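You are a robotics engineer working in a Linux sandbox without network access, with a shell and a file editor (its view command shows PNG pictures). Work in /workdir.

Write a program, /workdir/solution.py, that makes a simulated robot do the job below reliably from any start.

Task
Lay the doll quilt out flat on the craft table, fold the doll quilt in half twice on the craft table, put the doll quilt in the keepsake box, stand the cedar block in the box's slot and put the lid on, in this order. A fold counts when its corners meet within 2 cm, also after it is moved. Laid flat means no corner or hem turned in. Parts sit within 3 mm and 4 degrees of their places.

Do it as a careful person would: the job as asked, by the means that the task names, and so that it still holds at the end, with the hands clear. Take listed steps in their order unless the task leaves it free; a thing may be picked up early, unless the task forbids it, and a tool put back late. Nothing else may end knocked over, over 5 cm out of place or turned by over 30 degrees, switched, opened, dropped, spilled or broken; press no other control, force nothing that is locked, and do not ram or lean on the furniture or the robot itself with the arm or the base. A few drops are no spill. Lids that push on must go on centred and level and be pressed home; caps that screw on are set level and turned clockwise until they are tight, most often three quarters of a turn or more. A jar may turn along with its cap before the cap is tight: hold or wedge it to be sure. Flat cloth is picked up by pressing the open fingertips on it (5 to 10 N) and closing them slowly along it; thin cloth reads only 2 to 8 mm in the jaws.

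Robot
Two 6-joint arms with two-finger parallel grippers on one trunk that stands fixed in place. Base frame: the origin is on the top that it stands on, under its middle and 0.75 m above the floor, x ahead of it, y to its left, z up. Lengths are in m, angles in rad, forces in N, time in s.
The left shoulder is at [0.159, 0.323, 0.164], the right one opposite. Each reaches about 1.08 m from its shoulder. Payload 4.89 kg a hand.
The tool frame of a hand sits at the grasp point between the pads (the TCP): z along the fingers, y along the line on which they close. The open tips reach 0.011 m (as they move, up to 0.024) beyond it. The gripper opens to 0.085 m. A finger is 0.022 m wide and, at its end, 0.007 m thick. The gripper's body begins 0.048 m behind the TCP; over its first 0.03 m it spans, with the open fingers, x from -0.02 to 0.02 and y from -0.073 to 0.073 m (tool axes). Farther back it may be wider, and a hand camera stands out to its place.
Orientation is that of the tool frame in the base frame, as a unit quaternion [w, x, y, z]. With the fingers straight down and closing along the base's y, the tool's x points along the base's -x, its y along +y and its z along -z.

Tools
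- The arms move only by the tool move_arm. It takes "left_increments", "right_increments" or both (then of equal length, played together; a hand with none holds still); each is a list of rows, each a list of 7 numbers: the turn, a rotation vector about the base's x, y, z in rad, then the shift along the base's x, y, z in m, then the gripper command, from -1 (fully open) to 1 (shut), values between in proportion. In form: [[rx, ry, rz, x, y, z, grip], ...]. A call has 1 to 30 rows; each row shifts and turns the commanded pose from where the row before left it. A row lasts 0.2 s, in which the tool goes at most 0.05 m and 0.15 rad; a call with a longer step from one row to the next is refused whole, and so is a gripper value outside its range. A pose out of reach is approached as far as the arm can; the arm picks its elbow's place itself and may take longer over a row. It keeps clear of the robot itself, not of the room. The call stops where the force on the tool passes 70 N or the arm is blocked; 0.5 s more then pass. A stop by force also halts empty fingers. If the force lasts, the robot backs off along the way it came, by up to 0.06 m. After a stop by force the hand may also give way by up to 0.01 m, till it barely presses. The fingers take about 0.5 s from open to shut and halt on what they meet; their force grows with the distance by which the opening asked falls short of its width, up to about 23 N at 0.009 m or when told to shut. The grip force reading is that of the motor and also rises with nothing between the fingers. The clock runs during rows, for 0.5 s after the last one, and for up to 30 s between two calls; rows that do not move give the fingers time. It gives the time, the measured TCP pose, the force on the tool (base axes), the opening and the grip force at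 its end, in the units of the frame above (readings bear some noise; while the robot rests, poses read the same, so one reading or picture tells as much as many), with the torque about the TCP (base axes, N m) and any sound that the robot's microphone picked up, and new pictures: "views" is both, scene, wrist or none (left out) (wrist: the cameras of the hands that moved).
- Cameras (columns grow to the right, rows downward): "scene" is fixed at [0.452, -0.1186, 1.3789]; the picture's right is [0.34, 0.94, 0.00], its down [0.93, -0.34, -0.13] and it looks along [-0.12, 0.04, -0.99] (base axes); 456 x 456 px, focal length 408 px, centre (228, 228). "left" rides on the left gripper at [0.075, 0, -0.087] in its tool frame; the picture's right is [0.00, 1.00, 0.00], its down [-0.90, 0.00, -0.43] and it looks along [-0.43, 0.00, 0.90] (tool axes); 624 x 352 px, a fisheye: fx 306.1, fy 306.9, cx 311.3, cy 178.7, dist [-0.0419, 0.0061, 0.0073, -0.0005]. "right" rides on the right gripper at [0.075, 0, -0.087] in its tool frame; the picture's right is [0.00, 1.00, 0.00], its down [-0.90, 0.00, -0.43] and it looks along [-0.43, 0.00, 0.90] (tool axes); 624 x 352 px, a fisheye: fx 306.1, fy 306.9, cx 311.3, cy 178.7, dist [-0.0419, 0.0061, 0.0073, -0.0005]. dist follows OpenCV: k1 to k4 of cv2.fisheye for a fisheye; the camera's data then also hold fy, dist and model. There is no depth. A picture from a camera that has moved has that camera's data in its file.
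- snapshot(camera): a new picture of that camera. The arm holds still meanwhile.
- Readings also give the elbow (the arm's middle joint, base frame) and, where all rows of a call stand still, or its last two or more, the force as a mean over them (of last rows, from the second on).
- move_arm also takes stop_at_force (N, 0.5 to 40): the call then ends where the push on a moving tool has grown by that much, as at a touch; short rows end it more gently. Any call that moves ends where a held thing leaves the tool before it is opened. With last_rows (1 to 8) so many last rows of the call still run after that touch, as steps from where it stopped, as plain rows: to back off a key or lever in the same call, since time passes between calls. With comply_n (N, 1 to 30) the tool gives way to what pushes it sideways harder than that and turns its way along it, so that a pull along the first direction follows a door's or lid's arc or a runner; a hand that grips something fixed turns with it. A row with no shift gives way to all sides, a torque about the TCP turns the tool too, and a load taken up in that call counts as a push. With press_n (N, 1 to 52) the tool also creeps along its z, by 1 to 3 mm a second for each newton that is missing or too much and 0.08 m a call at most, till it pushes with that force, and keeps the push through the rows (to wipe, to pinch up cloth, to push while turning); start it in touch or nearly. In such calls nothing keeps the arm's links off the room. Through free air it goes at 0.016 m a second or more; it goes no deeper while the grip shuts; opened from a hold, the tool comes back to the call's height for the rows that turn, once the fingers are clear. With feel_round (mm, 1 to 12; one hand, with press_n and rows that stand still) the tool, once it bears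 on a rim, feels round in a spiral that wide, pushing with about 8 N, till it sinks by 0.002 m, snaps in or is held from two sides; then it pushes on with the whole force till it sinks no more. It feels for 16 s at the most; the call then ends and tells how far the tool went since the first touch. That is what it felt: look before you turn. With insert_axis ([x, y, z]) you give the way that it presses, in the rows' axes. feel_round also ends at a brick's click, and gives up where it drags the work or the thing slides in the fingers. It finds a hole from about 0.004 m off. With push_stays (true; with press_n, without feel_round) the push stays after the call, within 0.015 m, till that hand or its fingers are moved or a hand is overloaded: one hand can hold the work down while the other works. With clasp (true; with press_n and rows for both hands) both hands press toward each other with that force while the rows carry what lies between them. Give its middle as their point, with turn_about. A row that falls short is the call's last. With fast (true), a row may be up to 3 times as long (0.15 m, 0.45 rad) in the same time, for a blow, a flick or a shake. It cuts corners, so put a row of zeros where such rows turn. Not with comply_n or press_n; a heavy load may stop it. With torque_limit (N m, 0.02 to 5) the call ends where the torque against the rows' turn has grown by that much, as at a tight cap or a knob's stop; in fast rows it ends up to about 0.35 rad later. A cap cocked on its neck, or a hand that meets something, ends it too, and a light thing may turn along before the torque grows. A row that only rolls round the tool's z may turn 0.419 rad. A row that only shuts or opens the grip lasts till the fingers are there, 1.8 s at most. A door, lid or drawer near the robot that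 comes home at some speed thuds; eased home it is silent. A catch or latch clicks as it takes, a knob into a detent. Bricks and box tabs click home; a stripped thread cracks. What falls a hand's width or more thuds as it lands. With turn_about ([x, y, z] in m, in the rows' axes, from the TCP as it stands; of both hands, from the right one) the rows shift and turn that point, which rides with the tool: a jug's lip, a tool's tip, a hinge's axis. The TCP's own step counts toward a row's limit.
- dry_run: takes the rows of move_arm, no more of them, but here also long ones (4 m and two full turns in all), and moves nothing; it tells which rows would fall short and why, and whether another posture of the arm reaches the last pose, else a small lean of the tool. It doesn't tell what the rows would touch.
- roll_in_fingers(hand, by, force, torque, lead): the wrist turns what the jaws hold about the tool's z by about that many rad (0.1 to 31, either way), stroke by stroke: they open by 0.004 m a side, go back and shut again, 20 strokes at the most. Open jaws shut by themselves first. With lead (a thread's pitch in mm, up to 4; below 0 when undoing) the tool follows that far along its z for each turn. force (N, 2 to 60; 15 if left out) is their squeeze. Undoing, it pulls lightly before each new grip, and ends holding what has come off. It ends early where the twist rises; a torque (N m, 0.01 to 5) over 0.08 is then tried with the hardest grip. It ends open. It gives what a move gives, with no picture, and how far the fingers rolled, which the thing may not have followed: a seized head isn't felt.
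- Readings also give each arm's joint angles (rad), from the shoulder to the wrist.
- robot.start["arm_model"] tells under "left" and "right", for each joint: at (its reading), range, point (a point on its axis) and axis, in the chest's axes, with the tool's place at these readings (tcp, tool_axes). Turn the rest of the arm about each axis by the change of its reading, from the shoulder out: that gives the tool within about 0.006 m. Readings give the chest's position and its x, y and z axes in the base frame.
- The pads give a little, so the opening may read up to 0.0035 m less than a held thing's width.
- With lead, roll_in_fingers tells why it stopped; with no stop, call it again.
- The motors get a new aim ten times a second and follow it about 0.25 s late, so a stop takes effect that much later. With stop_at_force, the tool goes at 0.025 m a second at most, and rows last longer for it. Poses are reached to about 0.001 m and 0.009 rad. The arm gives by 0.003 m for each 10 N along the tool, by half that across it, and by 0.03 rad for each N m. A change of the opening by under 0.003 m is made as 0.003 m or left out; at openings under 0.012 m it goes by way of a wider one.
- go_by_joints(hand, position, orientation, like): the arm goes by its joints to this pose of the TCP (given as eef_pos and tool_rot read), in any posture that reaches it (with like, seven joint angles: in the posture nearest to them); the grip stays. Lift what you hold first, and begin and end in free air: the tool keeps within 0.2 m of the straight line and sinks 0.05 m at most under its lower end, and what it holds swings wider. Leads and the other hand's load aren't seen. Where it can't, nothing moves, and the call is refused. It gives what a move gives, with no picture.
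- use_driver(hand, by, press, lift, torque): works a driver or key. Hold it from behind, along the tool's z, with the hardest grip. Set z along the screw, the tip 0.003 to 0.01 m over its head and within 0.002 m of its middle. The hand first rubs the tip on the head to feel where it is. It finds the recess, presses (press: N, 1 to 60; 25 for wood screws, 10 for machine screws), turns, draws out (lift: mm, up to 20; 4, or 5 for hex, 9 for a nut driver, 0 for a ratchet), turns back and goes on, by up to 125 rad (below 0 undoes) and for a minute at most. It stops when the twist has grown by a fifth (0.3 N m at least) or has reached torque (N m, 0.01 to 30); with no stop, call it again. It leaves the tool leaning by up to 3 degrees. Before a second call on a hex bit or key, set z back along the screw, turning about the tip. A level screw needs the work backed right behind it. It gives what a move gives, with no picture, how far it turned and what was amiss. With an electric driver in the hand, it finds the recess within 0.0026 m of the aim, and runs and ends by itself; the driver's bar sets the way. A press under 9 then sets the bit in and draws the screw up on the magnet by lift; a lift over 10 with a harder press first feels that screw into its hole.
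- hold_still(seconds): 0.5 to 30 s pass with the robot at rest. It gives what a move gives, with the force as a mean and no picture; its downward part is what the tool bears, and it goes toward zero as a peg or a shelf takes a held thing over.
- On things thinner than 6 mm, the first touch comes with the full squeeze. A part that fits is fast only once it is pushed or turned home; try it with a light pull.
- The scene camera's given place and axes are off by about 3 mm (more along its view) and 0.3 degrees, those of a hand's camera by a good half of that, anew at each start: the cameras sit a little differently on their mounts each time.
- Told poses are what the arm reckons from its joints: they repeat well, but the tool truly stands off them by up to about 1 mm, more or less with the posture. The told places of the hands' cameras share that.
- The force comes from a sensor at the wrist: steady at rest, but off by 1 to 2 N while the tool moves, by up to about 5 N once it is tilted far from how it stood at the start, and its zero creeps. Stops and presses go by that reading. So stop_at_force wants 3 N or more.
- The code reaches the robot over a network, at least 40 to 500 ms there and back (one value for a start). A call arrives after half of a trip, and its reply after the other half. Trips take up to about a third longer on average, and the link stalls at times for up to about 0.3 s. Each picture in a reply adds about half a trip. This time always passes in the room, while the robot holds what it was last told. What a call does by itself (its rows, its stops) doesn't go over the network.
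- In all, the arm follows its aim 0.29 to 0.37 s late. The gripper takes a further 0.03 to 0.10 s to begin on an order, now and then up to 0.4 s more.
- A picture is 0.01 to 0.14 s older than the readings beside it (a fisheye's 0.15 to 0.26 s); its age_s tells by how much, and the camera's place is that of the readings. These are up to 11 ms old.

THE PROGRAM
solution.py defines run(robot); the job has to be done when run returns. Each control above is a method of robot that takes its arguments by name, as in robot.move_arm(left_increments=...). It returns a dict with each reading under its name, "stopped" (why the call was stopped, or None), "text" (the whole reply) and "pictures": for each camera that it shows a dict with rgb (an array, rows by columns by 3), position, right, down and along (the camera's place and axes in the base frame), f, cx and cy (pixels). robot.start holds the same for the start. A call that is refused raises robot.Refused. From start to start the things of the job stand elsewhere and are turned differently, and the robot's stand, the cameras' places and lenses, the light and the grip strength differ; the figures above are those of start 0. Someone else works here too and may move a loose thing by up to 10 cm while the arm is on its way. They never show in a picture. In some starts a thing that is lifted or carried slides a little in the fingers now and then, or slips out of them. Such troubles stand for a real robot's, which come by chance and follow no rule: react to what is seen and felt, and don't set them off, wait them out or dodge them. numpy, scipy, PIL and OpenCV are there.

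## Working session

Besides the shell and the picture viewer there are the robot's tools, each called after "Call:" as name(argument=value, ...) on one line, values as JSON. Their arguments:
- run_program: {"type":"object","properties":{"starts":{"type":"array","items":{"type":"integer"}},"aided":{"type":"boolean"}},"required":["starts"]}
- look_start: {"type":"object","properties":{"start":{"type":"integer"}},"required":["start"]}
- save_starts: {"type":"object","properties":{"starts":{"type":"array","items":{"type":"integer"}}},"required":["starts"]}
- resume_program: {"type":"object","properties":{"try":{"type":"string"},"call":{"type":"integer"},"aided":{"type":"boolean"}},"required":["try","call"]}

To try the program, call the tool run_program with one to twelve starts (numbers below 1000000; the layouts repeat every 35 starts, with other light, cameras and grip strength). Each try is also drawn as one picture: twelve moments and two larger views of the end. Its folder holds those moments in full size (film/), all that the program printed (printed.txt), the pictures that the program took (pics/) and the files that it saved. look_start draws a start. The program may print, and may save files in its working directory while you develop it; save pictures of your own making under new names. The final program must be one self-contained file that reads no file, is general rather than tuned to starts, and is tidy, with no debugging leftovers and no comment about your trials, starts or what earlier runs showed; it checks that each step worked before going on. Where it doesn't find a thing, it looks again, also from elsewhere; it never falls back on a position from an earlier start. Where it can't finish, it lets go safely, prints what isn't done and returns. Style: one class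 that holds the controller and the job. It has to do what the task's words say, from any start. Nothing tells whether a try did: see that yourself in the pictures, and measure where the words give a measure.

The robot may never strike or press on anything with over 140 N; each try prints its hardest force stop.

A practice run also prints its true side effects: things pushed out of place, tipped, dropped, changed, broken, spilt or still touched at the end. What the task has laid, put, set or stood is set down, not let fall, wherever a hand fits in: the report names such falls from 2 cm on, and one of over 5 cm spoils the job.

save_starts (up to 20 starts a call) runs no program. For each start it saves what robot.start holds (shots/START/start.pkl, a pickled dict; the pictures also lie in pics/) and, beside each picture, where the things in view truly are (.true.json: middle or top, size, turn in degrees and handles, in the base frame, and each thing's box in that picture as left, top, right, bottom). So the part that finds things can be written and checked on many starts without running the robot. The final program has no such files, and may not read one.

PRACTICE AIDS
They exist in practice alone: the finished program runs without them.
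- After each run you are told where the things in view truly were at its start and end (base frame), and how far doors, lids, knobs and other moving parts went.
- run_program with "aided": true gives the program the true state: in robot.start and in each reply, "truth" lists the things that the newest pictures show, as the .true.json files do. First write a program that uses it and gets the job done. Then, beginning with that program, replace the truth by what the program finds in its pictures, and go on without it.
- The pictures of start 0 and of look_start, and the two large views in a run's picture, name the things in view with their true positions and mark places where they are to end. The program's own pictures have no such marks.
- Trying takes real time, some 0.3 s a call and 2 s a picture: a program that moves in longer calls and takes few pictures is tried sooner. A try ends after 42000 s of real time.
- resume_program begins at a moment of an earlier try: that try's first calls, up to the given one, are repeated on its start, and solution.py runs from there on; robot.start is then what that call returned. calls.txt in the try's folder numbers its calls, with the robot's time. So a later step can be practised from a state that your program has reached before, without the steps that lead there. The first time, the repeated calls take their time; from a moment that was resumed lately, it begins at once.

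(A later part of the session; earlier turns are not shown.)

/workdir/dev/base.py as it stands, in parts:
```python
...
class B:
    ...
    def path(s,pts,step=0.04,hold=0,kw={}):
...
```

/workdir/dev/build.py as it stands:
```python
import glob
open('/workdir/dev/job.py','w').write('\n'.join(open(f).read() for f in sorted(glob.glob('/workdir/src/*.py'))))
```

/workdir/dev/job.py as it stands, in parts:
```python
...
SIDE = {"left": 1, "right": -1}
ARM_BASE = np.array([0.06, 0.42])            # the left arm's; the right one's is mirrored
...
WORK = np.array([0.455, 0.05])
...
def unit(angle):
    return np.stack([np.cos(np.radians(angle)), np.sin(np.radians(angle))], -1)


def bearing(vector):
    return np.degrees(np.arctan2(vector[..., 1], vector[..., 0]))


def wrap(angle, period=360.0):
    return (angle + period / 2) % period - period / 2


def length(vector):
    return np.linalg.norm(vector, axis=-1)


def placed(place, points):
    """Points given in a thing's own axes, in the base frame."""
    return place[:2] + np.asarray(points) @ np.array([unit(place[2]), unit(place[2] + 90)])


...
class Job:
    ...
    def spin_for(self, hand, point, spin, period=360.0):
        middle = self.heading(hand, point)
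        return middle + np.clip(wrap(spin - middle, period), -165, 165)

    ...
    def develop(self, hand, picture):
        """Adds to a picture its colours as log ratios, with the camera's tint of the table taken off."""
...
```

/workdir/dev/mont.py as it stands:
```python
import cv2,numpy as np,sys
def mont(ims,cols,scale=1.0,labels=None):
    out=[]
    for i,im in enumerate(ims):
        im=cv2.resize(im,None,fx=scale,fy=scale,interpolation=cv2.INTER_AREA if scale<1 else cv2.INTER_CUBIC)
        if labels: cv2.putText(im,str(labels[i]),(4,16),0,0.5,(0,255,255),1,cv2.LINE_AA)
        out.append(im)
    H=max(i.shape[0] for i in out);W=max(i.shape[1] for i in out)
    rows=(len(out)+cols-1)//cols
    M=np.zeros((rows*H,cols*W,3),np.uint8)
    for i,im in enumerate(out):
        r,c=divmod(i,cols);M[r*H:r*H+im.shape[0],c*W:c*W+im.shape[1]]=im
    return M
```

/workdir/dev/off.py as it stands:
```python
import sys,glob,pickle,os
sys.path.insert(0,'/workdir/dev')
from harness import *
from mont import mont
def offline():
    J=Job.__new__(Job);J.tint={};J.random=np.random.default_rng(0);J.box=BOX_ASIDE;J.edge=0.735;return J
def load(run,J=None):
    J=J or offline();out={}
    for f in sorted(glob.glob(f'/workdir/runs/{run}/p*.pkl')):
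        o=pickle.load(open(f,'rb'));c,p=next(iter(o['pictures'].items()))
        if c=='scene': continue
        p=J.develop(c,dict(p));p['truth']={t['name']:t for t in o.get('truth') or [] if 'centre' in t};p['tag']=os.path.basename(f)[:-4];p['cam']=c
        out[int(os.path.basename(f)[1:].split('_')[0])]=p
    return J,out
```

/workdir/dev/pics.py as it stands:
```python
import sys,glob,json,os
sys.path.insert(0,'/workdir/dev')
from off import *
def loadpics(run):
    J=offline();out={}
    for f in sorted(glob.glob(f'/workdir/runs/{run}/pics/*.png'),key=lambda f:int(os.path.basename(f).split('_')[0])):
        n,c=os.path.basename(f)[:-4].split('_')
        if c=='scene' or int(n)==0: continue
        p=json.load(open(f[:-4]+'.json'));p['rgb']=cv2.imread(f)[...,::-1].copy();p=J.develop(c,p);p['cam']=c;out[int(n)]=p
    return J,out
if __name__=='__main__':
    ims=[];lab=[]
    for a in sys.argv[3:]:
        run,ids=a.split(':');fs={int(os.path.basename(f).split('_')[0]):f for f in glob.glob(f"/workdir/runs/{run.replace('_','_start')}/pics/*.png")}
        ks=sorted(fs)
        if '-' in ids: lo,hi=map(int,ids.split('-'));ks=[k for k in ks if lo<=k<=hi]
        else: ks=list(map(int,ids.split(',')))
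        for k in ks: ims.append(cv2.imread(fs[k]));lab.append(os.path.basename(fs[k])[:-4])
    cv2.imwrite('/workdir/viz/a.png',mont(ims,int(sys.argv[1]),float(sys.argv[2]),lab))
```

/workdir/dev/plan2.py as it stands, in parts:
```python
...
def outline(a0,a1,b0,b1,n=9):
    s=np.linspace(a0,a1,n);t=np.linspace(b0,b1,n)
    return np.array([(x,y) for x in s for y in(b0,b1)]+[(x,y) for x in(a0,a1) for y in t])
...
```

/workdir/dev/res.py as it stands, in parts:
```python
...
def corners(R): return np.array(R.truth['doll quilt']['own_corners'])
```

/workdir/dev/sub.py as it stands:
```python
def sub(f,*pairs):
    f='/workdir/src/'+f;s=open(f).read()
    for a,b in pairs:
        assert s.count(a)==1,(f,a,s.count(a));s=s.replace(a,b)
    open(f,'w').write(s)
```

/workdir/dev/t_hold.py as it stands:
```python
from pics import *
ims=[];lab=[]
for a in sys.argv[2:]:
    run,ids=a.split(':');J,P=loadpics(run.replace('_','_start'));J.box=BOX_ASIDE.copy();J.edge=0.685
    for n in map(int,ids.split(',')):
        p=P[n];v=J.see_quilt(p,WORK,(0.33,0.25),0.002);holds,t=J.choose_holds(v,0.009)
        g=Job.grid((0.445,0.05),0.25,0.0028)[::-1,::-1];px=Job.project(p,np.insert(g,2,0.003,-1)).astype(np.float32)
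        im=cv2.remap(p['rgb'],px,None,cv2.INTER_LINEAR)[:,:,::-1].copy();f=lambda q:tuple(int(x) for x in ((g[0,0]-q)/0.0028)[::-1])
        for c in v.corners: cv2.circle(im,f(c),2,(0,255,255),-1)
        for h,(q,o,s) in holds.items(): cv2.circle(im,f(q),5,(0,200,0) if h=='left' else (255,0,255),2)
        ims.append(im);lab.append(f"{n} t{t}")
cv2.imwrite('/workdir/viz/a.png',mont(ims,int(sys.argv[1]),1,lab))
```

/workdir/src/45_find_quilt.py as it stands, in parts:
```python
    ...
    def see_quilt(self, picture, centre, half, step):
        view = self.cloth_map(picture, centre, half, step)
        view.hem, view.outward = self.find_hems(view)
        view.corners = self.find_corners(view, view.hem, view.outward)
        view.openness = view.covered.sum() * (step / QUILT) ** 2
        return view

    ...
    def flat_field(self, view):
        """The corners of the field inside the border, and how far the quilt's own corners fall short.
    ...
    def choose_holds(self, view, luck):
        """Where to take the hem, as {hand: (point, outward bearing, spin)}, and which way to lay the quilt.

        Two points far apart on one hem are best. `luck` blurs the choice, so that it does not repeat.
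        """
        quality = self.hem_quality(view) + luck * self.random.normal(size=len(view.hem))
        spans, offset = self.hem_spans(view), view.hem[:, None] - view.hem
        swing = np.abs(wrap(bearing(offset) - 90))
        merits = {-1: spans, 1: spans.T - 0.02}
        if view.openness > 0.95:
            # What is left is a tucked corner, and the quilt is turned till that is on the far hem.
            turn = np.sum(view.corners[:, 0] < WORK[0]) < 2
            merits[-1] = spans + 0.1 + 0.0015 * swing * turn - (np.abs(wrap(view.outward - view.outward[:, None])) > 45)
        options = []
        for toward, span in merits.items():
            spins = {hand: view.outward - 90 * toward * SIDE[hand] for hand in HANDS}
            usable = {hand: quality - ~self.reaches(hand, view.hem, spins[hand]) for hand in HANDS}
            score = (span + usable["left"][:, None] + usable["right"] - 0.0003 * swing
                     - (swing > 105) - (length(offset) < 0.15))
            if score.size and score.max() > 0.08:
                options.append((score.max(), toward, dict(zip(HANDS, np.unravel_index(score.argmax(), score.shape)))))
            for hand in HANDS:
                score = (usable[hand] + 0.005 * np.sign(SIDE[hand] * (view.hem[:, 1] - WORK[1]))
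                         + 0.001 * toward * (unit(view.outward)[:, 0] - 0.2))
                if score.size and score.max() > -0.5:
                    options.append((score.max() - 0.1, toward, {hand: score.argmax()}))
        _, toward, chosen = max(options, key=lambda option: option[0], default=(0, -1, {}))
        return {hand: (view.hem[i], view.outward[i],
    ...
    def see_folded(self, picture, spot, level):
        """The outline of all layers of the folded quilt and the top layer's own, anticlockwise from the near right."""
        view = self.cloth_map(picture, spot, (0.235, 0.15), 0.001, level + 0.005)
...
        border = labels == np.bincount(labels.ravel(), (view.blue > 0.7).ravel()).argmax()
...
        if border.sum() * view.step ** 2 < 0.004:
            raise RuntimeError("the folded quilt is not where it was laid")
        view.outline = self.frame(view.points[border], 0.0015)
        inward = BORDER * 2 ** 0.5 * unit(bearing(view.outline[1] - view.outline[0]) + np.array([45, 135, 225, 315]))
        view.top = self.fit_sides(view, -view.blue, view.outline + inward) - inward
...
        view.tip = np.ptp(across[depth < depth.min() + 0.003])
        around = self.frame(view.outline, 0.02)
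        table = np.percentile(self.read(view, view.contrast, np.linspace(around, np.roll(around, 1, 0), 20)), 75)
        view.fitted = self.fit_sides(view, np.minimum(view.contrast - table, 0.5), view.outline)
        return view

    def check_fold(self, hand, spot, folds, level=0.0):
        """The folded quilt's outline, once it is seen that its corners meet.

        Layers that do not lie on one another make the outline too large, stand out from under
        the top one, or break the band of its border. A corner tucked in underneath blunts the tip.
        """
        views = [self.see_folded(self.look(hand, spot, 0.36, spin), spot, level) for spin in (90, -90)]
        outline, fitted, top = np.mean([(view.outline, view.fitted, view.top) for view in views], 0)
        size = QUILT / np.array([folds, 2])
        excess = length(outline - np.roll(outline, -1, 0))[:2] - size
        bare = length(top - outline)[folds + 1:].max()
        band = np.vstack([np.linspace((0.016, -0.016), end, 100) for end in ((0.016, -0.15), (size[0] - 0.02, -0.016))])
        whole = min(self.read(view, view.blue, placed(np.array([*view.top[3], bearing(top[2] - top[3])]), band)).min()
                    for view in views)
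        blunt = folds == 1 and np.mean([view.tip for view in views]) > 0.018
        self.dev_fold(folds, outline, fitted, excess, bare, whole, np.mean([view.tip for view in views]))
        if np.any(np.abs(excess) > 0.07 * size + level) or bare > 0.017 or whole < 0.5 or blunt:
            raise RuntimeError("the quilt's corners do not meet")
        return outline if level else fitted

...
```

```bash
cd /workdir/dev && python - <<'E'
from sub import sub
sub('45_find_quilt.py',
("""        depth, across = placed(np.array([0, 0, -bearing(inward[3])]), view.points[view.covered & (view.vivid > 0.5)]).T
        view.tip = np.ptp(across[depth < depth.min() + 0.003])
""","""        # The loose corners make a staircase; its steps stand out most in a fan of directions.
        cloth = placed(np.array([0, 0, -bearing(inward[3])]), view.points[view.covered & (view.vivid > 0.5)] - view.outline[3])
        cloth = cloth[np.abs(cloth[:, 1]) < cloth[:, 0] + 0.003]
        steps = [cloth[np.argmin(cloth @ unit(turn))] for turn in np.linspace(-30, 30, 5)]
        steps = np.vstack([placed(np.array([*view.outline[3], bearing(inward[3])]), steps), view.top[3]])
        view.apart = length(steps[:, None] - steps).max()
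        view.tip = np.ptp(cloth[cloth[:, 0] < cloth[:, 0].min() + 0.003, 1])
"""),
("""        blunt = folds == 1 and np.mean([view.tip for view in views]) > 0.018
""","""        blunt = np.mean([view.tip if folds == 1 else view.apart for view in views]) > 0.0185
"""),
("""            score = (span + usable["left"][:, None] + usable["right"] - 0.0003 * swing
                     - (swing > 105) - (length(offset) < 0.15))
""","""            twist = np.maximum(np.abs(self.spin_for("left", view.hem, spins["left"])[:, None] + 90 - slant),
                               np.abs(self.spin_for("right", view.hem, spins["right"]) - 90 - slant))
            score = (span + usable["left"][:, None] + usable["right"] - 0.0003 * swing
                     - (swing > 105) - (twist > 135) - (length(offset) < 0.15))
"""),
("""        swing = np.abs(wrap(bearing(offset) - 90))
""","""        slant = wrap(bearing(offset) - 90)
        swing = np.abs(slant)
"""))
E
python build.py; python t_checks.py 130 | grep FAIL; python - <<'E'
import glob,re,numpy as np,ast
np.set_printoptions(precision=1,suppress=True,linewidth=200)
for k in('half','quarter','boxed'):
    C=[]
    for f in glob.glob('/workdir/runs/12[39]_start*/log.txt'):
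        for l in open(f):
            if l.startswith('FOLD '+k) and int(l.split()[5])<27:
                c=np.array(ast.literal_eval(l.split('corners')[1].strip()))
                if k=='half': n=c[c[:,0]<440];fa=c[c[:,0]>440];c=np.array([n[1]-n[0],fa[1]-fa[0]])
                C.append(c)
    print(k,len(C),np.mean(C,0).tolist().__repr__()[:0],*np.mean(C,0),'sd',*np.std(C,0))
from pics import *
J,P=loadpics('130_start148');J.edge=0.685;v=J.see_quilt(P[238],WORK,(0.33,0.25),0.002)
for i in range(4): h,t=J.choose_holds(v,0.015);print(t,{k:(x[0],x[1],round(x[2])) for k,x in h.items()})
E
```

```text
138 355 2 FAIL [-10.   8.] 6 0.0
142 218 box FAIL [7. 7.] 7 0.0
146 224 2 FAIL [2. 6.] 13 0.65
146 255 box FAIL [ 4. 15.] 15 0.89
147 214 box FAIL [-28.  32.] 6 0.0
half 25  [-3.9  3.5  2.9] [-4.1  1.4  4.2] sd [4.9 4.3 3.6] [6.7 5.9 4.5]
quarter 22  [0.  0.  1.1] [-4.4  2.5  3. ] [-4.7 -0.4  5.8] [-0.5  3.8  9.4] sd [0.  0.  0.5] [5.8 5.  1.5] [4.4 5.3 2.9] [7.2 5.4 5. ]
boxed 23  [0. 0. 7.] [-6.5  0.4  8.7] [-7.3  0.3 10.2] [-4.5  3.3 13.7] sd [0.  0.  0.2] [3.8 3.5 1. ] [3.4 4.7 1.7] [5.  4.4 3.1]
-1 {'left': (array([0.239, 0.174]), np.float64(187.5), -82), 'right': (array([ 0.229, -0.098]), np.float64(180.0), 90)}
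-1 {'left': (array([0.239, 0.168]), np.float64(187.5), -82), 'right': (array([ 0.229, -0.104]), np.float64(187.5), 98)}
-1 {'left': (array([0.239, 0.174]), np.float64(187.5), -82), 'right': (array([ 0.229, -0.098]), np.float64(180.0), 90)}
-1 {'left': (array([0.239, 0.168]), np.float64(187.5), -82), 'right': (array([ 0.229, -0.098]), np.float64(180.0), 90)}
```

```bash
cd /workdir/dev && python - <<'E'
from off import *
R=[]
for d in glob.glob('/workdir/runs/*_start*'):
    if not glob.glob(d+'/k*.pkl') or not os.path.exists(d+'/log.txt') or int(os.path.basename(d).split('_')[0])<60: continue
    bl=[int(l.split()[1]) for l in open(d+'/log.txt') if 'stopped' in l[:12] and 'other arm' in l]
    for f in glob.glob(d+'/k*.pkl'):
        n=int(os.path.basename(f)[1:-4]);h,t=pickle.load(open(f,'rb'))
        if len(h)<2: continue
        def dist(a,b):
            return length(np.linspace(ARM_BASE*[1,SIDE[a]],h[a][0],60)-h[b][0]).min()
        o=h['left'][0]-h['right'][0]
        R.append((min(dist('left','right'),dist('right','left')),[b-n for b in bl if n<=b<=n+2],round(length(o)*1000),round(wrap(bearing(o)-90)),t,round(h['left'][2]),round(h['right'][2])))
R.sort();print(len(R))
for i,r in enumerate(R):
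    if i<22 or r[1]: print(i,round(r[0]*1000),*r[1:],end=' | ')
E
```

```text
739
0 55 [] 313 -101 -1 112 8 | 1 62 [] 305 -99 -1 150 -8 | 2 67 [] 189 103 -1 15 -135 | 3 69 [0] 202 104 -1 15 -127 | 4 74 [] 284 -93 -1 159 7 | 5 82 [] 291 -100 -1 -180 -7 | 6 89 [] 200 104 -1 -15 187 | 7 98 [] 314 -91 -1 150 -8 | 8 105 [] 184 -88 1 -165 23 | 9 109 [] 181 -86 1 -158 -7 | 10 113 [] 316 -88 -1 -172 7 | 11 115 [] 174 87 -1 -8 172 | 12 119 [] 153 96 1 8 172 | 13 121 [] 282 -92 -1 -165 0 | 14 122 [] 154 93 1 8 150 | 15 123 [] 152 90 1 8 165 | 16 126 [] 156 -82 1 -150 -15 | 17 126 [] 169 95 1 7 165 | 18 130 [] 150 86 1 -8 172 | 19 131 [] 187 -72 1 -127 -15 | 20 135 [] 344 103 -1 8 -105 | 21 138 [] 301 94 -1 7 165 | 
```

```bash
cd /workdir/dev && python - <<'E'
from sub import sub
sub('45_find_quilt.py',
("""            turn = np.sum(view.corners[:, 0] < WORK[0]) < 2
            merits[-1] = spans + 0.1 + 0.0015 * swing * turn - (np.abs(wrap(view.outward - view.outward[:, None])) > 45)
""","""            turn = np.sum(view.corners[:, 0] < WORK[0]) < 2
            bonus = 0.0018 * swing * turn - (np.abs(wrap(view.outward - view.outward[:, None])) > 45)
            merits = {-1: spans + bonus + (0.04 if turn else 0.12), 1: spans.T + bonus}
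"""))
E
python build.py; python t_hold.py 8 127_123:545,601,646,698,747,789,835,878,928,984 130_148:238,902 130_138:565,609,673,779,808,853; python - <<'E'
from off import *
D=pickle.load(open('laiddata.pkl','rb'));J=offline();J.edge=0.685
for name,n,p,(h0,t0),res in D:
    q=p['truth']['doll quilt']
    if q['lies_open']<0.96 or name=='129_126': continue
    J.tint={'x':p['tint']};p=J.develop('x',p);v=J.see_quilt(p,p['position'][:2],(0.33,0.25),0.002);b=p['truth']['keepsake box']
    J.box=np.array([*b['centre'][:2],b['yaw']]);h,t=J.choose_holds(v,0.009);o=h['left'][0]-h['right'][0];bl=J.flat_field(v)[1]*1000
    print(f"{max(bl[[0,3]]):.0f},{max(bl[1:3]):.0f} n{np.sum(v.corners[:,0]<WORK[0])} {'+' if t>0 else '-'}{length(o)*1000:.0f}/{wrap(bearing(o)-90):.0f}",end=' | ')
E
```

```text
370,370 n2 -313/94 | 5,38 n2 -326/0 | 5,15 n2 -272/1 | 4,12 n2 -328/0 | 3,14 n2 -324/0 | 4,16 n2 -258/-0 | 370,370 n0 +316/90 | 370,370 n2 -302/0 | 370,370 n2 -332/0 | 4,14 n2 -286/0 | 4,15 n2 -282/1 | 4,16 n2 -312/3 | 4,15 n2 -315/3 | 8,17 n2 -316/3 | 7,20 n2 -315/3 | 5,17 n2 -320/-0 | 5,19 n2 -294/-1 | 5,16 n2 -290/0 | 17,4 n1 +280/88 | 15,6 n1 +274/88 | 13,8 n1 +264/92 | 14,7 n2 -266/-0 | 13,7 n1 +270/89 | 12,4 n2 -262/0 | 12,6 n1 +274/89 | 6,14 n2 -321/4 | 5,17 n2 -315/4 | 5,16 n2 -316/3 | 6,19 n2 -308/-1 | 7,17 n2 -294/1 | 6,17 n2 +324/0 | 7,19 n2 -284/1 | 6,16 n2 -284/1 | 370,370 n1 +250/90 | 6,19 n2 -268/0 | 5,21 n2 -258/0 | 5,17 n2 -276/-1 | 370,370 n2 -321/86 | 370,370 n2 -316/-0 | 370,370 n2 -310/0 | 370,370 n2 -304/0 | 370,370 n2 -298/0 | 370,370 n2 -298/-1 | 370,370 n2 -294/0 | 370,370 n2 -300/-0 | 24,10 n1 +286/91 | 370,370 n0 +314/-92 | 35,6 n1 +270/90 | 370,370 n2 -325/5 | 3,5 n2 -324/0 | 370,370 n1 +252/91 | 370,370 n1 +250/89 | 
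```

View /workdir/viz/a.png

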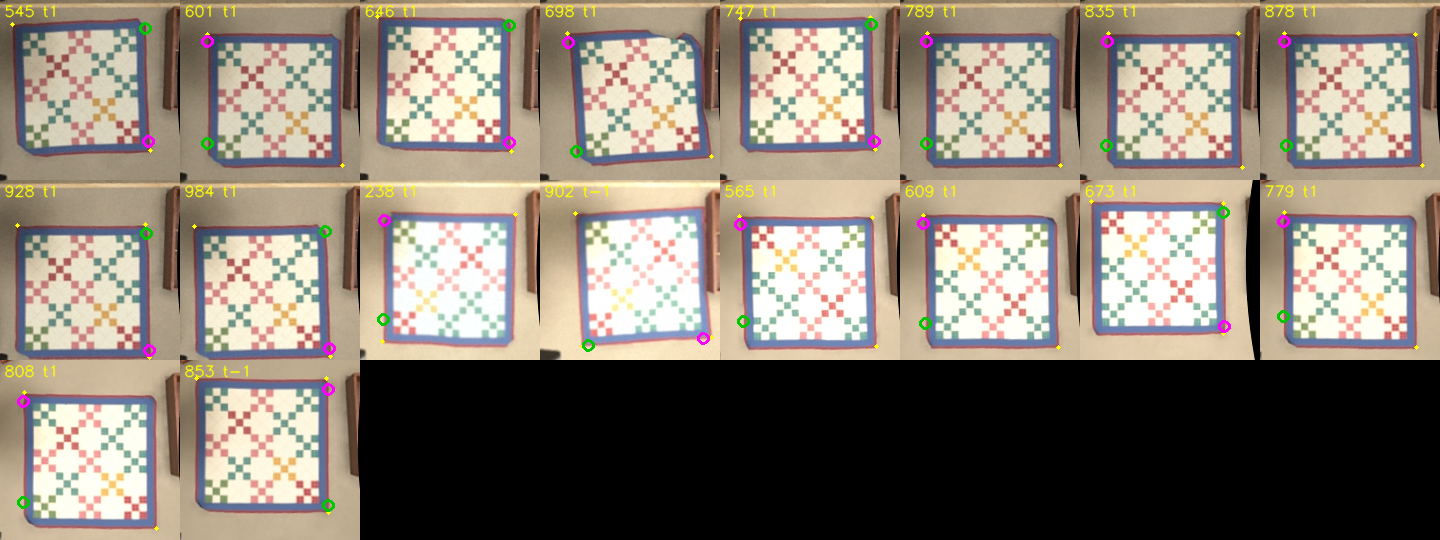

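```bash
cd /workdir && grep -n "blunt\|apart" src/*.py | head -30 && diff <(cat solution.py) solution_v3.py && echo same && wc -l solution.py
```

```text
src/40_find_rigid.py:57:        An exact place is the mean of two views half a turn apart, in which the errors of the
src/45_find_quilt.py:167:        Two points far apart on one hem are best. `luck` blurs the choice, so that it does not repeat.
src/45_find_quilt.py:241:        """The field's corners from two views half a turn apart, beginning with the one that has the red patch."""
src/45_find_quilt.py:265:        view.apart = length(steps[:, None] - steps).max()
src/45_find_quilt.py:276:        the top one, or break the band of its border. A corner tucked in underneath blunts the tip.
src/45_find_quilt.py:286:        blunt = np.mean([view.tip if folds == 1 else view.apart for view in views]) > 0.0185
src/45_find_quilt.py:288:        if np.any(np.abs(excess) > 0.07 * size + level) or bare > 0.017 or whole < 0.5 or blunt:
src/50_quilt_steps.py:176:        field, blunt = self.flat_field(self.survey())
src/50_quilt_steps.py:177:        self.robot.note('smoothed', self.robot.n, self.state['clock'], self.robot.quilt(), np.round(blunt * 1000))
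src/50_quilt_steps.py:178:        if 0.009 < blunt.max() < 0.023:
src/50_quilt_steps.py:179:            for corner in field[blunt > 0.009]:
src/50_quilt_steps.py:182:            field, blunt = self.flat_field(self.survey())
src/50_quilt_steps.py:183:            self.robot.note('stroked', self.robot.n, self.state['clock'], self.robot.quilt(), np.round(blunt * 1000))
src/50_quilt_steps.py:184:        return field if blunt.max() < 0.0125 else None
src/50_quilt_steps.py:325:        """Poses with the farther fingertips on either side of the middle; hands that lean ahead also lean apart."""
same
1334 solution.py
```

```bash
cd /workdir && cat dev/final.py && ls runs | tail -20
```

```text
import re,subprocess,sys,ast
subprocess.run([sys.executable,'/workdir/dev/build.py'])
s=open('/workdir/dev/job.py').read()
s=re.sub(r"    def dev_\w+\(.*?\n(?=    def |    # ---)", "", s, flags=re.S)
s='\n'.join(l for l in s.split('\n') if not re.search(r"self\.robot\.(note|keep|tag)|self\.dev_",l))
s=s.rstrip()+'\n\n\ndef run(robot):\n    Job(robot).work()\n'
ast.parse(s)
assert 'truth' not in s and 'dev_' not in s and 'open(' not in s
open('/workdir/solution.py','w').write(s)
print(len(s.split('\n')),'lines; longest',max(map(len,s.split('\n'))))
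129_start130
129_start131
129_start132
129_start133
129_start134
129_start135
130_start137
130_start138
130_start139
130_start140
130_start141
130_start142
130_start143
130_start144
130_start145
130_start146
130_start147
130_start148
131_start142
132_start147
```

```bash
cd /workdir && cat src/45_find_quilt.py
```

```text
    # ------------------------------------------------------------------ seeing the quilt

    @staticmethod
    def bridged(mask, radius):
        """The mask with the gaps closed into which no disc of this many cells' radius fits."""
        return distance_transform_edt(distance_transform_edt(~mask) <= radius) > radius

    def cloth_map(self, picture, centre, half, step, z=0.003):
        """A plan view of the quilt: its red binding, its blue border and all that it covers."""
        points = self.grid(centre, half, step)
        redness, blueness, brightness = np.moveaxis(self.sample(picture, points, z), -1, 0)
        rays = np.insert(points, 2, z, -1) - picture["position"]
        clear = (rays @ picture["down"] < 0.14 * (rays @ picture["along"])) & (points[..., 0] > 0.12)
        red = np.clip(np.minimum(redness, 0.74 * (redness + blueness)) / 0.65, 0, 1) * clear
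        blue = np.clip(np.minimum(blueness, 0.6 * (blueness - redness)) / 0.46, 0, 1) * clear
        vivid, tinted = np.maximum(red, blue), (blueness > 0.045) & clear | (red > 0.45)
        # An overexposed table takes on the cloth's tint; such places count only between surer ones.
        glare = (brightness > picture["white"][2] - 0.025) & (blueness < picture["white"][1] - 0.015)
        tinted &= self.bridged(tinted & ~glare, 0.035 / step)
        count, labels = cv2.connectedComponents(np.uint8(self.bridged(tinted, 0.004 / step + 0.5)))
        areas = np.bincount(labels.ravel(), (vivid > 0.6).ravel(), count + 1)[1:] * step ** 2
        covered = binary_fill_holes(labels == 1 + areas.argmax()) & (areas.max() > 0.0002)
        contrast = brightness + np.maximum(redness, blueness).clip(0) + np.abs(redness) + 2 * np.abs(blueness)
        return SimpleNamespace(points=points, step=step, red=red, blue=blue, vivid=vivid, covered=covered, contrast=contrast)

    @staticmethod
    def read(view, layer, points):
        """The values of one of a plan view's layers at these points."""
        index = (np.asarray(points) - view.points[0, 0]) / view.step
        return map_coordinates(np.float32(layer), np.moveaxis(index, -1, 0), order=1)

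    def find_hems(self, view):
        """Points on the edge wherever a thin red binding runs beside the border, with outward bearings."""
        offsets = self.grid((0, 0), round(0.026 / view.step) * view.step, view.step)

        def band(layer, outward, inner, outer):
            inside = np.minimum(0.007 - np.abs(offsets @ unit(outward + 90)),
                                (outer - inner) / 2 - np.abs(offsets @ unit(outward) - (outer + inner) / 2))
            kernel = np.clip(inside / view.step + 0.5, 0, 1)
            return cv2.filter2D(layer, -1, kernel / kernel.sum(), borderType=cv2.BORDER_CONSTANT)

        turns = np.arange(0, 360, 7.5)
        binding = np.array([band(view.red, turn, -0.006, 0) - band(view.red, turn, 0.002, 0.008) for turn in turns])
        border = np.array([band(view.blue, turn, -0.02, -0.008) - 0.3 for turn in turns])
        scores = np.sqrt(binding.clip(0) * border.clip(0))
        score, outward = scores.max(0), turns[scores.argmax(0)]
        ridge = np.all([score >= self.read(view, score, view.points + side * view.step * unit(outward))
                        for side in (-1, 1)], 0)
        order = np.argsort(-score[ridge])[:np.sum(score[ridge] > 0.27)]
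        points, outward, chosen = view.points[ridge][order], outward[ridge][order], []
        for i, point in enumerate(points):
            if np.all(length(points[chosen] - point) > 0.006):
                chosen.append(i)
        points, outward = points[chosen], outward[chosen]
        offset = points - points[:, None]
        in_line = ((length(offset) < 0.014) & (np.abs(wrap(outward - outward[:, None])) < 20)
                   & (np.abs((offset * unit(outward)).sum(-1)) < 0.003))
        return points[in_line.sum(1) > 1], outward[in_line.sum(1) > 1]

    def find_corners(self, view, points, outward):
        """The quilt's own corners: red tips at which two hems meet."""
        normals, tips = unit(outward), []
        turn = wrap(outward - outward[:, None])
        for i, j in np.argwhere((turn > 65) & (turn < 130) & (length(points - points[:, None]) < 0.05)):
            tip = np.linalg.solve(normals[[i, j]], (normals * points).sum(1)[[i, j]])
            arms = (tip - points[i]) @ unit(outward[i] + 90), (points[j] - tip) @ unit(outward[j] + 90)
            middle = unit(outward[i] + turn[i, j] / 2)
            binding = np.linspace(tip - 0.005 * middle, points[[i, j]] - 0.003 * normals[[i, j]], 6)
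            if (0.016 < min(arms) and max(arms) < 0.04 and self.read(view, view.red, binding).min() > 0.3
                    and self.read(view, view.red, binding[-1] + 1.5 * (tip - points[[i, j]])).max() < 0.3
                    and self.read(view, view.blue, [tip - 0.021 * middle])[0] > 0.55):
                tips.append(tip)
        tips, corners = np.reshape(tips, (-1, 2)), []
        while len(tips):
            near = length(tips - tips[0]) < 0.02
            corners.append(np.median(tips[near], 0))
            tips = tips[~near]
        return np.reshape(corners, (-1, 2))

    def see_quilt(self, picture, centre, half, step):
        view = self.cloth_map(picture, centre, half, step)
        view.hem, view.outward = self.find_hems(view)
        view.corners = self.find_corners(view, view.hem, view.outward)
        view.openness = view.covered.sum() * (step / QUILT) ** 2
        return view

    def survey(self):
        """The whole quilt, seen from high above it."""
        aim = WORK
        for other in ((0.45, 0.3), (0.45, -0.2), WORK, WORK, WORK, WORK):
            hand = "left" if aim[1] > -0.03 else "right"
            view = self.see_quilt(self.look(hand, aim, 0.63, 90 * SIDE[hand]), aim, (0.33, 0.25), 0.002)
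            seen = view.points[view.covered]
            if len(seen):
                other = WORK[0], (seen[:, 1].min() + seen[:, 1].max()) / 2
                if np.abs(seen[:, 1] - aim[1]).max() < 0.22 or abs(other[1] - aim[1]) < 0.01:
                    return view
            self.park(hand)
            aim = np.array(other)
        raise RuntimeError("the quilt was not found")

    @staticmethod
    def frame(points, margin=0.0):
        """The corners of the smallest rectangle round the points, anticlockwise from the near right."""
        middle, sides, yaw = cv2.minAreaRect(np.float32(points * 1000))
        corners = cv2.boxPoints((middle, np.add(sides, 2000 * margin), yaw)).astype(float) / 1000
        return corners[np.argsort(bearing(corners - corners.mean(0)))]

    def flat_field(self, view):
        """The corners of the field inside the border, and how far the quilt's own corners fall short.

        Where a hem is turned in, they fall short by the whole quilt.
        """
        crumpled = None, np.full(4, QUILT)
        if view.openness < 0.8 or len(view.hem) < 100:
            return crumpled
        field = self.fit_sides(view, -view.blue, self.frame(view.hem, -BORDER))
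        corners = field + BORDER * 2 ** 0.5 * unit(bearing(field - field.mean(0)))
        binding = view.points[view.covered & (view.red > 0.35)]
        self.dev_short = [np.min(length(binding - c)) for c in corners], corners
        for start, end in zip(corners, np.roll(corners, -1, 0)):
            hem = view.hem[np.abs(wrap(view.outward + 90 - bearing(end - start))) < 25]
            line = np.linspace(start, end, 32)[3:-3]
            if abs(length(end - start) - QUILT) > 0.013 or np.min(length(line[:, None] - hem), 1, initial=1).max() > 0.013:
                return crumpled
        return field, length(corners[:, None] - binding).min(1)

    def hem_quality(self, view):
        """For each hem point, how good a hold it is: it sticks out, with room for a finger and bare table beyond."""
        offset = view.hem - view.hem[:, None]
        along = (offset * unit(view.outward + 90)[:, None]).sum(-1)
        along *= (length(offset) < 0.022) & (np.abs(wrap(view.outward - view.outward[:, None])) < 30)
        corner = np.min(length(view.hem[:, None] - view.corners), 1, initial=1)
        room = np.minimum(np.max(along, 1, initial=0), np.max(-along, 1, initial=0)) > 0.005
        heap = binary_fill_holes(cv2.morphologyEx(np.uint8(view.covered), cv2.MORPH_CLOSE, np.ones((9, 9), np.uint8)))
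        around = self.read(view, cv2.GaussianBlur(np.float32(heap), (0, 0), 0.03 / view.step), view.hem)
        beyond = self.read(view, heap, view.hem + 0.012 * unit(view.outward))
        return (0.25 * (0.45 - around) - 0.03 * (~room & (corner > 0.03)) - 0.05 * beyond
                + 0.03 * (view.openness > 0.75) * (corner < 0.04) - 1.0 * ((corner < 0.019) | (gap(self.box, view.hem) < 0.04)))

    @staticmethod
    def hem_spans(view):
        """For two hem points, the way anticlockwise along one hem from the first to the second, less its doubt."""
        offset = view.hem - view.hem[:, None]
        way, bend = length(offset), np.abs(wrap(view.outward - view.outward[:, None]))
        ahead = unit(view.outward + 90)
        linked = ((np.minimum((offset * ahead).sum(-1), (offset * ahead[:, None]).sum(-1)) > 0.35 * way)
                  & (way < 0.1) & (bend < np.minimum(25 + 1000 * way, 85)))
        for corner in view.corners:
            along, across = ((unit(view.outward + turn) * (corner - view.hem)).sum(1) for turn in (90, 0))
            along *= np.abs(across) < 0.004 + 0.2 * np.abs(along)
            linked &= ~((along[:, None] > 0) & (way > along[:, None]) | (along < 0) & (way > -along))
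        doubt = 0.5 * np.maximum(way - 0.02, 0) + 0.001 * np.maximum(bend - 25, 0)
        plain, doubted = (np.minimum(shortest_path(cost * linked), 9) for cost in (way, way + doubt))
        askew = np.maximum(*(np.abs(wrap(bearing(offset) - 90 - turn)) for turn in (view.outward, view.outward[:, None])))
        return np.where(plain < QUILT - 0.015, 2 * plain - doubted - 0.004 * np.maximum(askew - 55, 0), -9)

    def reaches(self, hand, points, spins):
        """Whether the hand can work at these points of the table."""
        own, other = (length(points - ARM_BASE * [1, side * SIDE[hand]]) for side in (1, -1))
        return ((own > 0.3) & (own < 0.88) & (other > 0.33) & (length(points) > 0.19) & (points[..., 0] < self.edge - 0.01)
                & (np.abs(wrap(spins - self.heading(hand, points))) < 160))

    def choose_holds(self, view, luck):
        """Where to take the hem, as {hand: (point, outward bearing, spin)}, and which way to lay the quilt.

        Two points far apart on one hem are best. `luck` blurs the choice, so that it does not repeat.
        """
        quality = self.hem_quality(view) + luck * self.random.normal(size=len(view.hem))
        spans, offset = self.hem_spans(view), view.hem[:, None] - view.hem
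        slant = wrap(bearing(offset) - 90)
        swing = np.abs(slant)
        merits = {-1: spans, 1: spans.T - 0.02}
        if view.openness > 0.95:
            # What is left is a tucked corner, and the quilt is turned till that is on the far hem.
            turn = np.sum(view.corners[:, 0] < WORK[0]) < 2
            bonus = 0.0018 * swing * turn - (np.abs(wrap(view.outward - view.outward[:, None])) > 45)
            merits = {-1: spans + bonus + (0.04 if turn else 0.12), 1: spans.T + bonus}
        options = []
        for toward, span in merits.items():
            spins = {hand: view.outward - 90 * toward * SIDE[hand] for hand in HANDS}
            usable = {hand: quality - ~self.reaches(hand, view.hem, spins[hand]) for hand in HANDS}
            twist = np.maximum(np.abs(self.spin_for("left", view.hem, spins["left"])[:, None] + 90 - slant),
                               np.abs(self.spin_for("right", view.hem, spins["right"]) - 90 - slant))
            score = (span + usable["left"][:, None] + usable["right"] - 0.0003 * swing
                     - (swing > 105) - (twist > 135) - (length(offset) < 0.15))
            if score.size and score.max() > 0.08:
                options.append((score.max(), toward, dict(zip(HANDS, np.unravel_index(score.argmax(), score.shape)))))
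            for hand in HANDS:
                score = (usable[hand] + 0.005 * np.sign(SIDE[hand] * (view.hem[:, 1] - WORK[1]))
                         + 0.001 * toward * (unit(view.outward)[:, 0] - 0.2))
                if score.size and score.max() > -0.5:
                    options.append((score.max() - 0.1, toward, {hand: score.argmax()}))
        _, toward, chosen = max(options, key=lambda option: option[0], default=(0, -1, {}))
        return {hand: (view.hem[i], view.outward[i],
                       self.spin_for(hand, view.hem[i], view.outward[i] - 90 * toward * SIDE[hand]))
                for hand, i in chosen.items()}, toward

    def choose_pinch(self, view):
        """Where to pinch the top layer, as {hand: pose}: inward of the border, where it leaves no kink."""
        middle = view.points[view.covered].mean(0)
        hand = "left" if middle[1] > 0 else "right"
        points = view.points + 0.04 * unit(bearing(middle - view.points)) + self.random.uniform(-0.008, 0.008, 2)
        score = cv2.GaussianBlur(view.blue + 0.3 * view.covered, (0, 0), 0.02 / view.step)
        score *= (np.abs(gap(self.box, points)) > 0.06) & self.reaches(hand, points, self.heading(hand, points))
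        if score.max() < 0.1:
            raise RuntimeError("the quilt is out of reach")
        point = points.reshape(-1, 2)[score.argmax()]
        return {hand: [*point, 0, self.heading(hand, point) + self.random.uniform(-90, 90), 0, 0]}

    def confirm_hem(self, hand, point, outward):
        """The hem point and its outward bearing, seen anew by the hand that hovers over it."""
        view = self.see_quilt(self.snap(hand), point, 0.06, 0.001)
        for corner in view.corners:
            if length(corner - point) < 0.035:
                point = corner + CORNER_HOLD * unit(bearing(point - corner))
        off = length(view.hem - point) + 0.0005 * np.maximum(np.abs(wrap(view.outward - outward)) - 25, 0)
        if np.min(off, initial=1) > 0.035:
            raise RuntimeError("the hem is not where it was seen")
        nearest = view.hem[off.argmin()]
        near = (length(view.hem - nearest) < 0.014) & (np.abs(wrap(view.outward - view.outward[off.argmin()])) < 30)
        outward = bearing(unit(view.outward[near]).mean(0))
        point = nearest + unit(outward + 90) * np.clip((point - nearest) @ unit(outward + 90), -0.005, 0.005)
        return point + unit(outward) * np.median((view.hem[near] - point) @ unit(outward)), outward

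    def fit_sides(self, view, layer, corners):
        """Moves the sides of a four-sided figure to where the layer falls off outward; gives the new corners."""
        along, across = np.linspace(0.08, 0.92, 40), np.arange(-0.014, 0.014, 0.0005)
        lines = []
        for start, end in zip(corners, np.roll(corners, -1, 0)):
            outward = unit(bearing(end - start) - 90)
            points = (start + along[:, None] * (end - start))[:, None] + across[:, None] * outward
            found = across[cv2.GaussianBlur(np.diff(self.read(view, layer, points)), (13, 1), 2.5).argmin(1)]
            first, last = least_squares(lambda p: np.interp(along, (0, 1), p) - found, [np.median(found)] * 2,
                                        loss="cauchy", f_scale=0.001).x
            lines.append(np.cross([*start + first * outward, 1], [*end + last * outward, 1]))
        crossings = np.cross(np.roll(lines, 1, 0), lines)
        return crossings[:, :2] / crossings[:, 2:]

    def measure_field(self, field):
        """The field's corners from two views half a turn apart, beginning with the one that has the red patch."""
        middle = field.mean(0)
        views = [self.cloth_map(self.look("left", middle, 0.6, spin), middle, 0.28, 0.001) for spin in (90, -90)]
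        field = np.mean([self.fit_sides(view, -view.blue, field) for view in views], 0)
        red = sum(self.read(view, cv2.blur(view.red, (45, 45)), 0.78 * field + 0.22 * middle) for view in views)
        self.dev_red = red
        return np.roll(field, -red.argmax(), 0)

    def see_folded(self, picture, spot, level):
        """The outline of all layers of the folded quilt and the top layer's own, anticlockwise from the near right."""
        view = self.cloth_map(picture, spot, (0.235, 0.15), 0.001, level + 0.005)
        _, labels = cv2.connectedComponents(cv2.dilate(np.uint8(view.vivid > 0.7), None, iterations=15))
        border = labels == np.bincount(labels.ravel(), (view.blue > 0.7).ravel()).argmax()
        border &= cv2.erode(np.uint8(view.vivid > 0.6), None) > 0
        if border.sum() * view.step ** 2 < 0.004:
            raise RuntimeError("the folded quilt is not where it was laid")
        view.outline = self.frame(view.points[border], 0.0015)
        inward = BORDER * 2 ** 0.5 * unit(bearing(view.outline[1] - view.outline[0]) + np.array([45, 135, 225, 315]))
        view.top = self.fit_sides(view, -view.blue, view.outline + inward) - inward
        # The loose corners make a staircase; its steps stand out most in a fan of directions.
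        cloth = placed(np.array([0, 0, -bearing(inward[3])]), view.points[view.covered & (view.vivid > 0.5)] - view.outline[3])
        cloth = cloth[np.abs(cloth[:, 1]) < cloth[:, 0] + 0.003]
        steps = [cloth[np.argmin(cloth @ unit(turn))] for turn in np.linspace(-30, 30, 5)]
        steps = np.vstack([placed(np.array([*view.outline[3], bearing(inward[3])]), steps), view.top[3]])
        view.apart = length(steps[:, None] - steps).max()
        view.tip = np.ptp(cloth[cloth[:, 0] < cloth[:, 0].min() + 0.003, 1])
        around = self.frame(view.outline, 0.02)
        table = np.percentile(self.read(view, view.contrast, np.linspace(around, np.roll(around, 1, 0), 20)), 75)
        view.fitted = self.fit_sides(view, np.minimum(view.contrast - table, 0.5), view.outline)
        return view

    def check_fold(self, hand, spot, folds, level=0.0):
        """The folded quilt's outline, once it is seen that its corners meet.

        Layers that do not lie on one another make the outline too large, stand out from under
        the top one, or break the band of its border. A corner tucked in underneath blunts the tip.
        """
        views = [self.see_folded(self.look(hand, spot, 0.36, spin), spot, level) for spin in (90, -90)]
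        outline, fitted, top = np.mean([(view.outline, view.fitted, view.top) for view in views], 0)
        size = QUILT / np.array([folds, 2])
        excess = length(outline - np.roll(outline, -1, 0))[:2] - size
        bare = length(top - outline)[folds + 1:].max()
        band = np.vstack([np.linspace((0.016, -0.016), end, 100) for end in ((0.016, -0.15), (size[0] - 0.02, -0.016))])
        whole = min(self.read(view, view.blue, placed(np.array([*view.top[3], bearing(top[2] - top[3])]), band)).min()
                    for view in views)
        blunt = np.mean([view.tip if folds == 1 else view.apart for view in views]) > 0.0185
        self.dev_fold(folds, outline, fitted, excess, bare, whole, np.mean([view.tip for view in views]))
        if np.any(np.abs(excess) > 0.07 * size + level) or bare > 0.017 or whole < 0.5 or blunt:
            raise RuntimeError("the quilt's corners do not meet")
        return outline if level else fitted

    def sight_corner(self, corner, turn):
        """A corner of the folded quilt, seen anew by the left hand; its sides run at `turn` and 90 degrees less."""
        view = self.cloth_map(self.snap("left"), corner, 0.09, 0.001)
        square = np.array([(0, 0), (0, -0.05), (0.05, -0.05), (0.05, 0)])
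        for _ in range(2):
            corner = self.fit_sides(view, view.vivid, placed(np.array([*corner, turn]), square))[0]
        return corner
```

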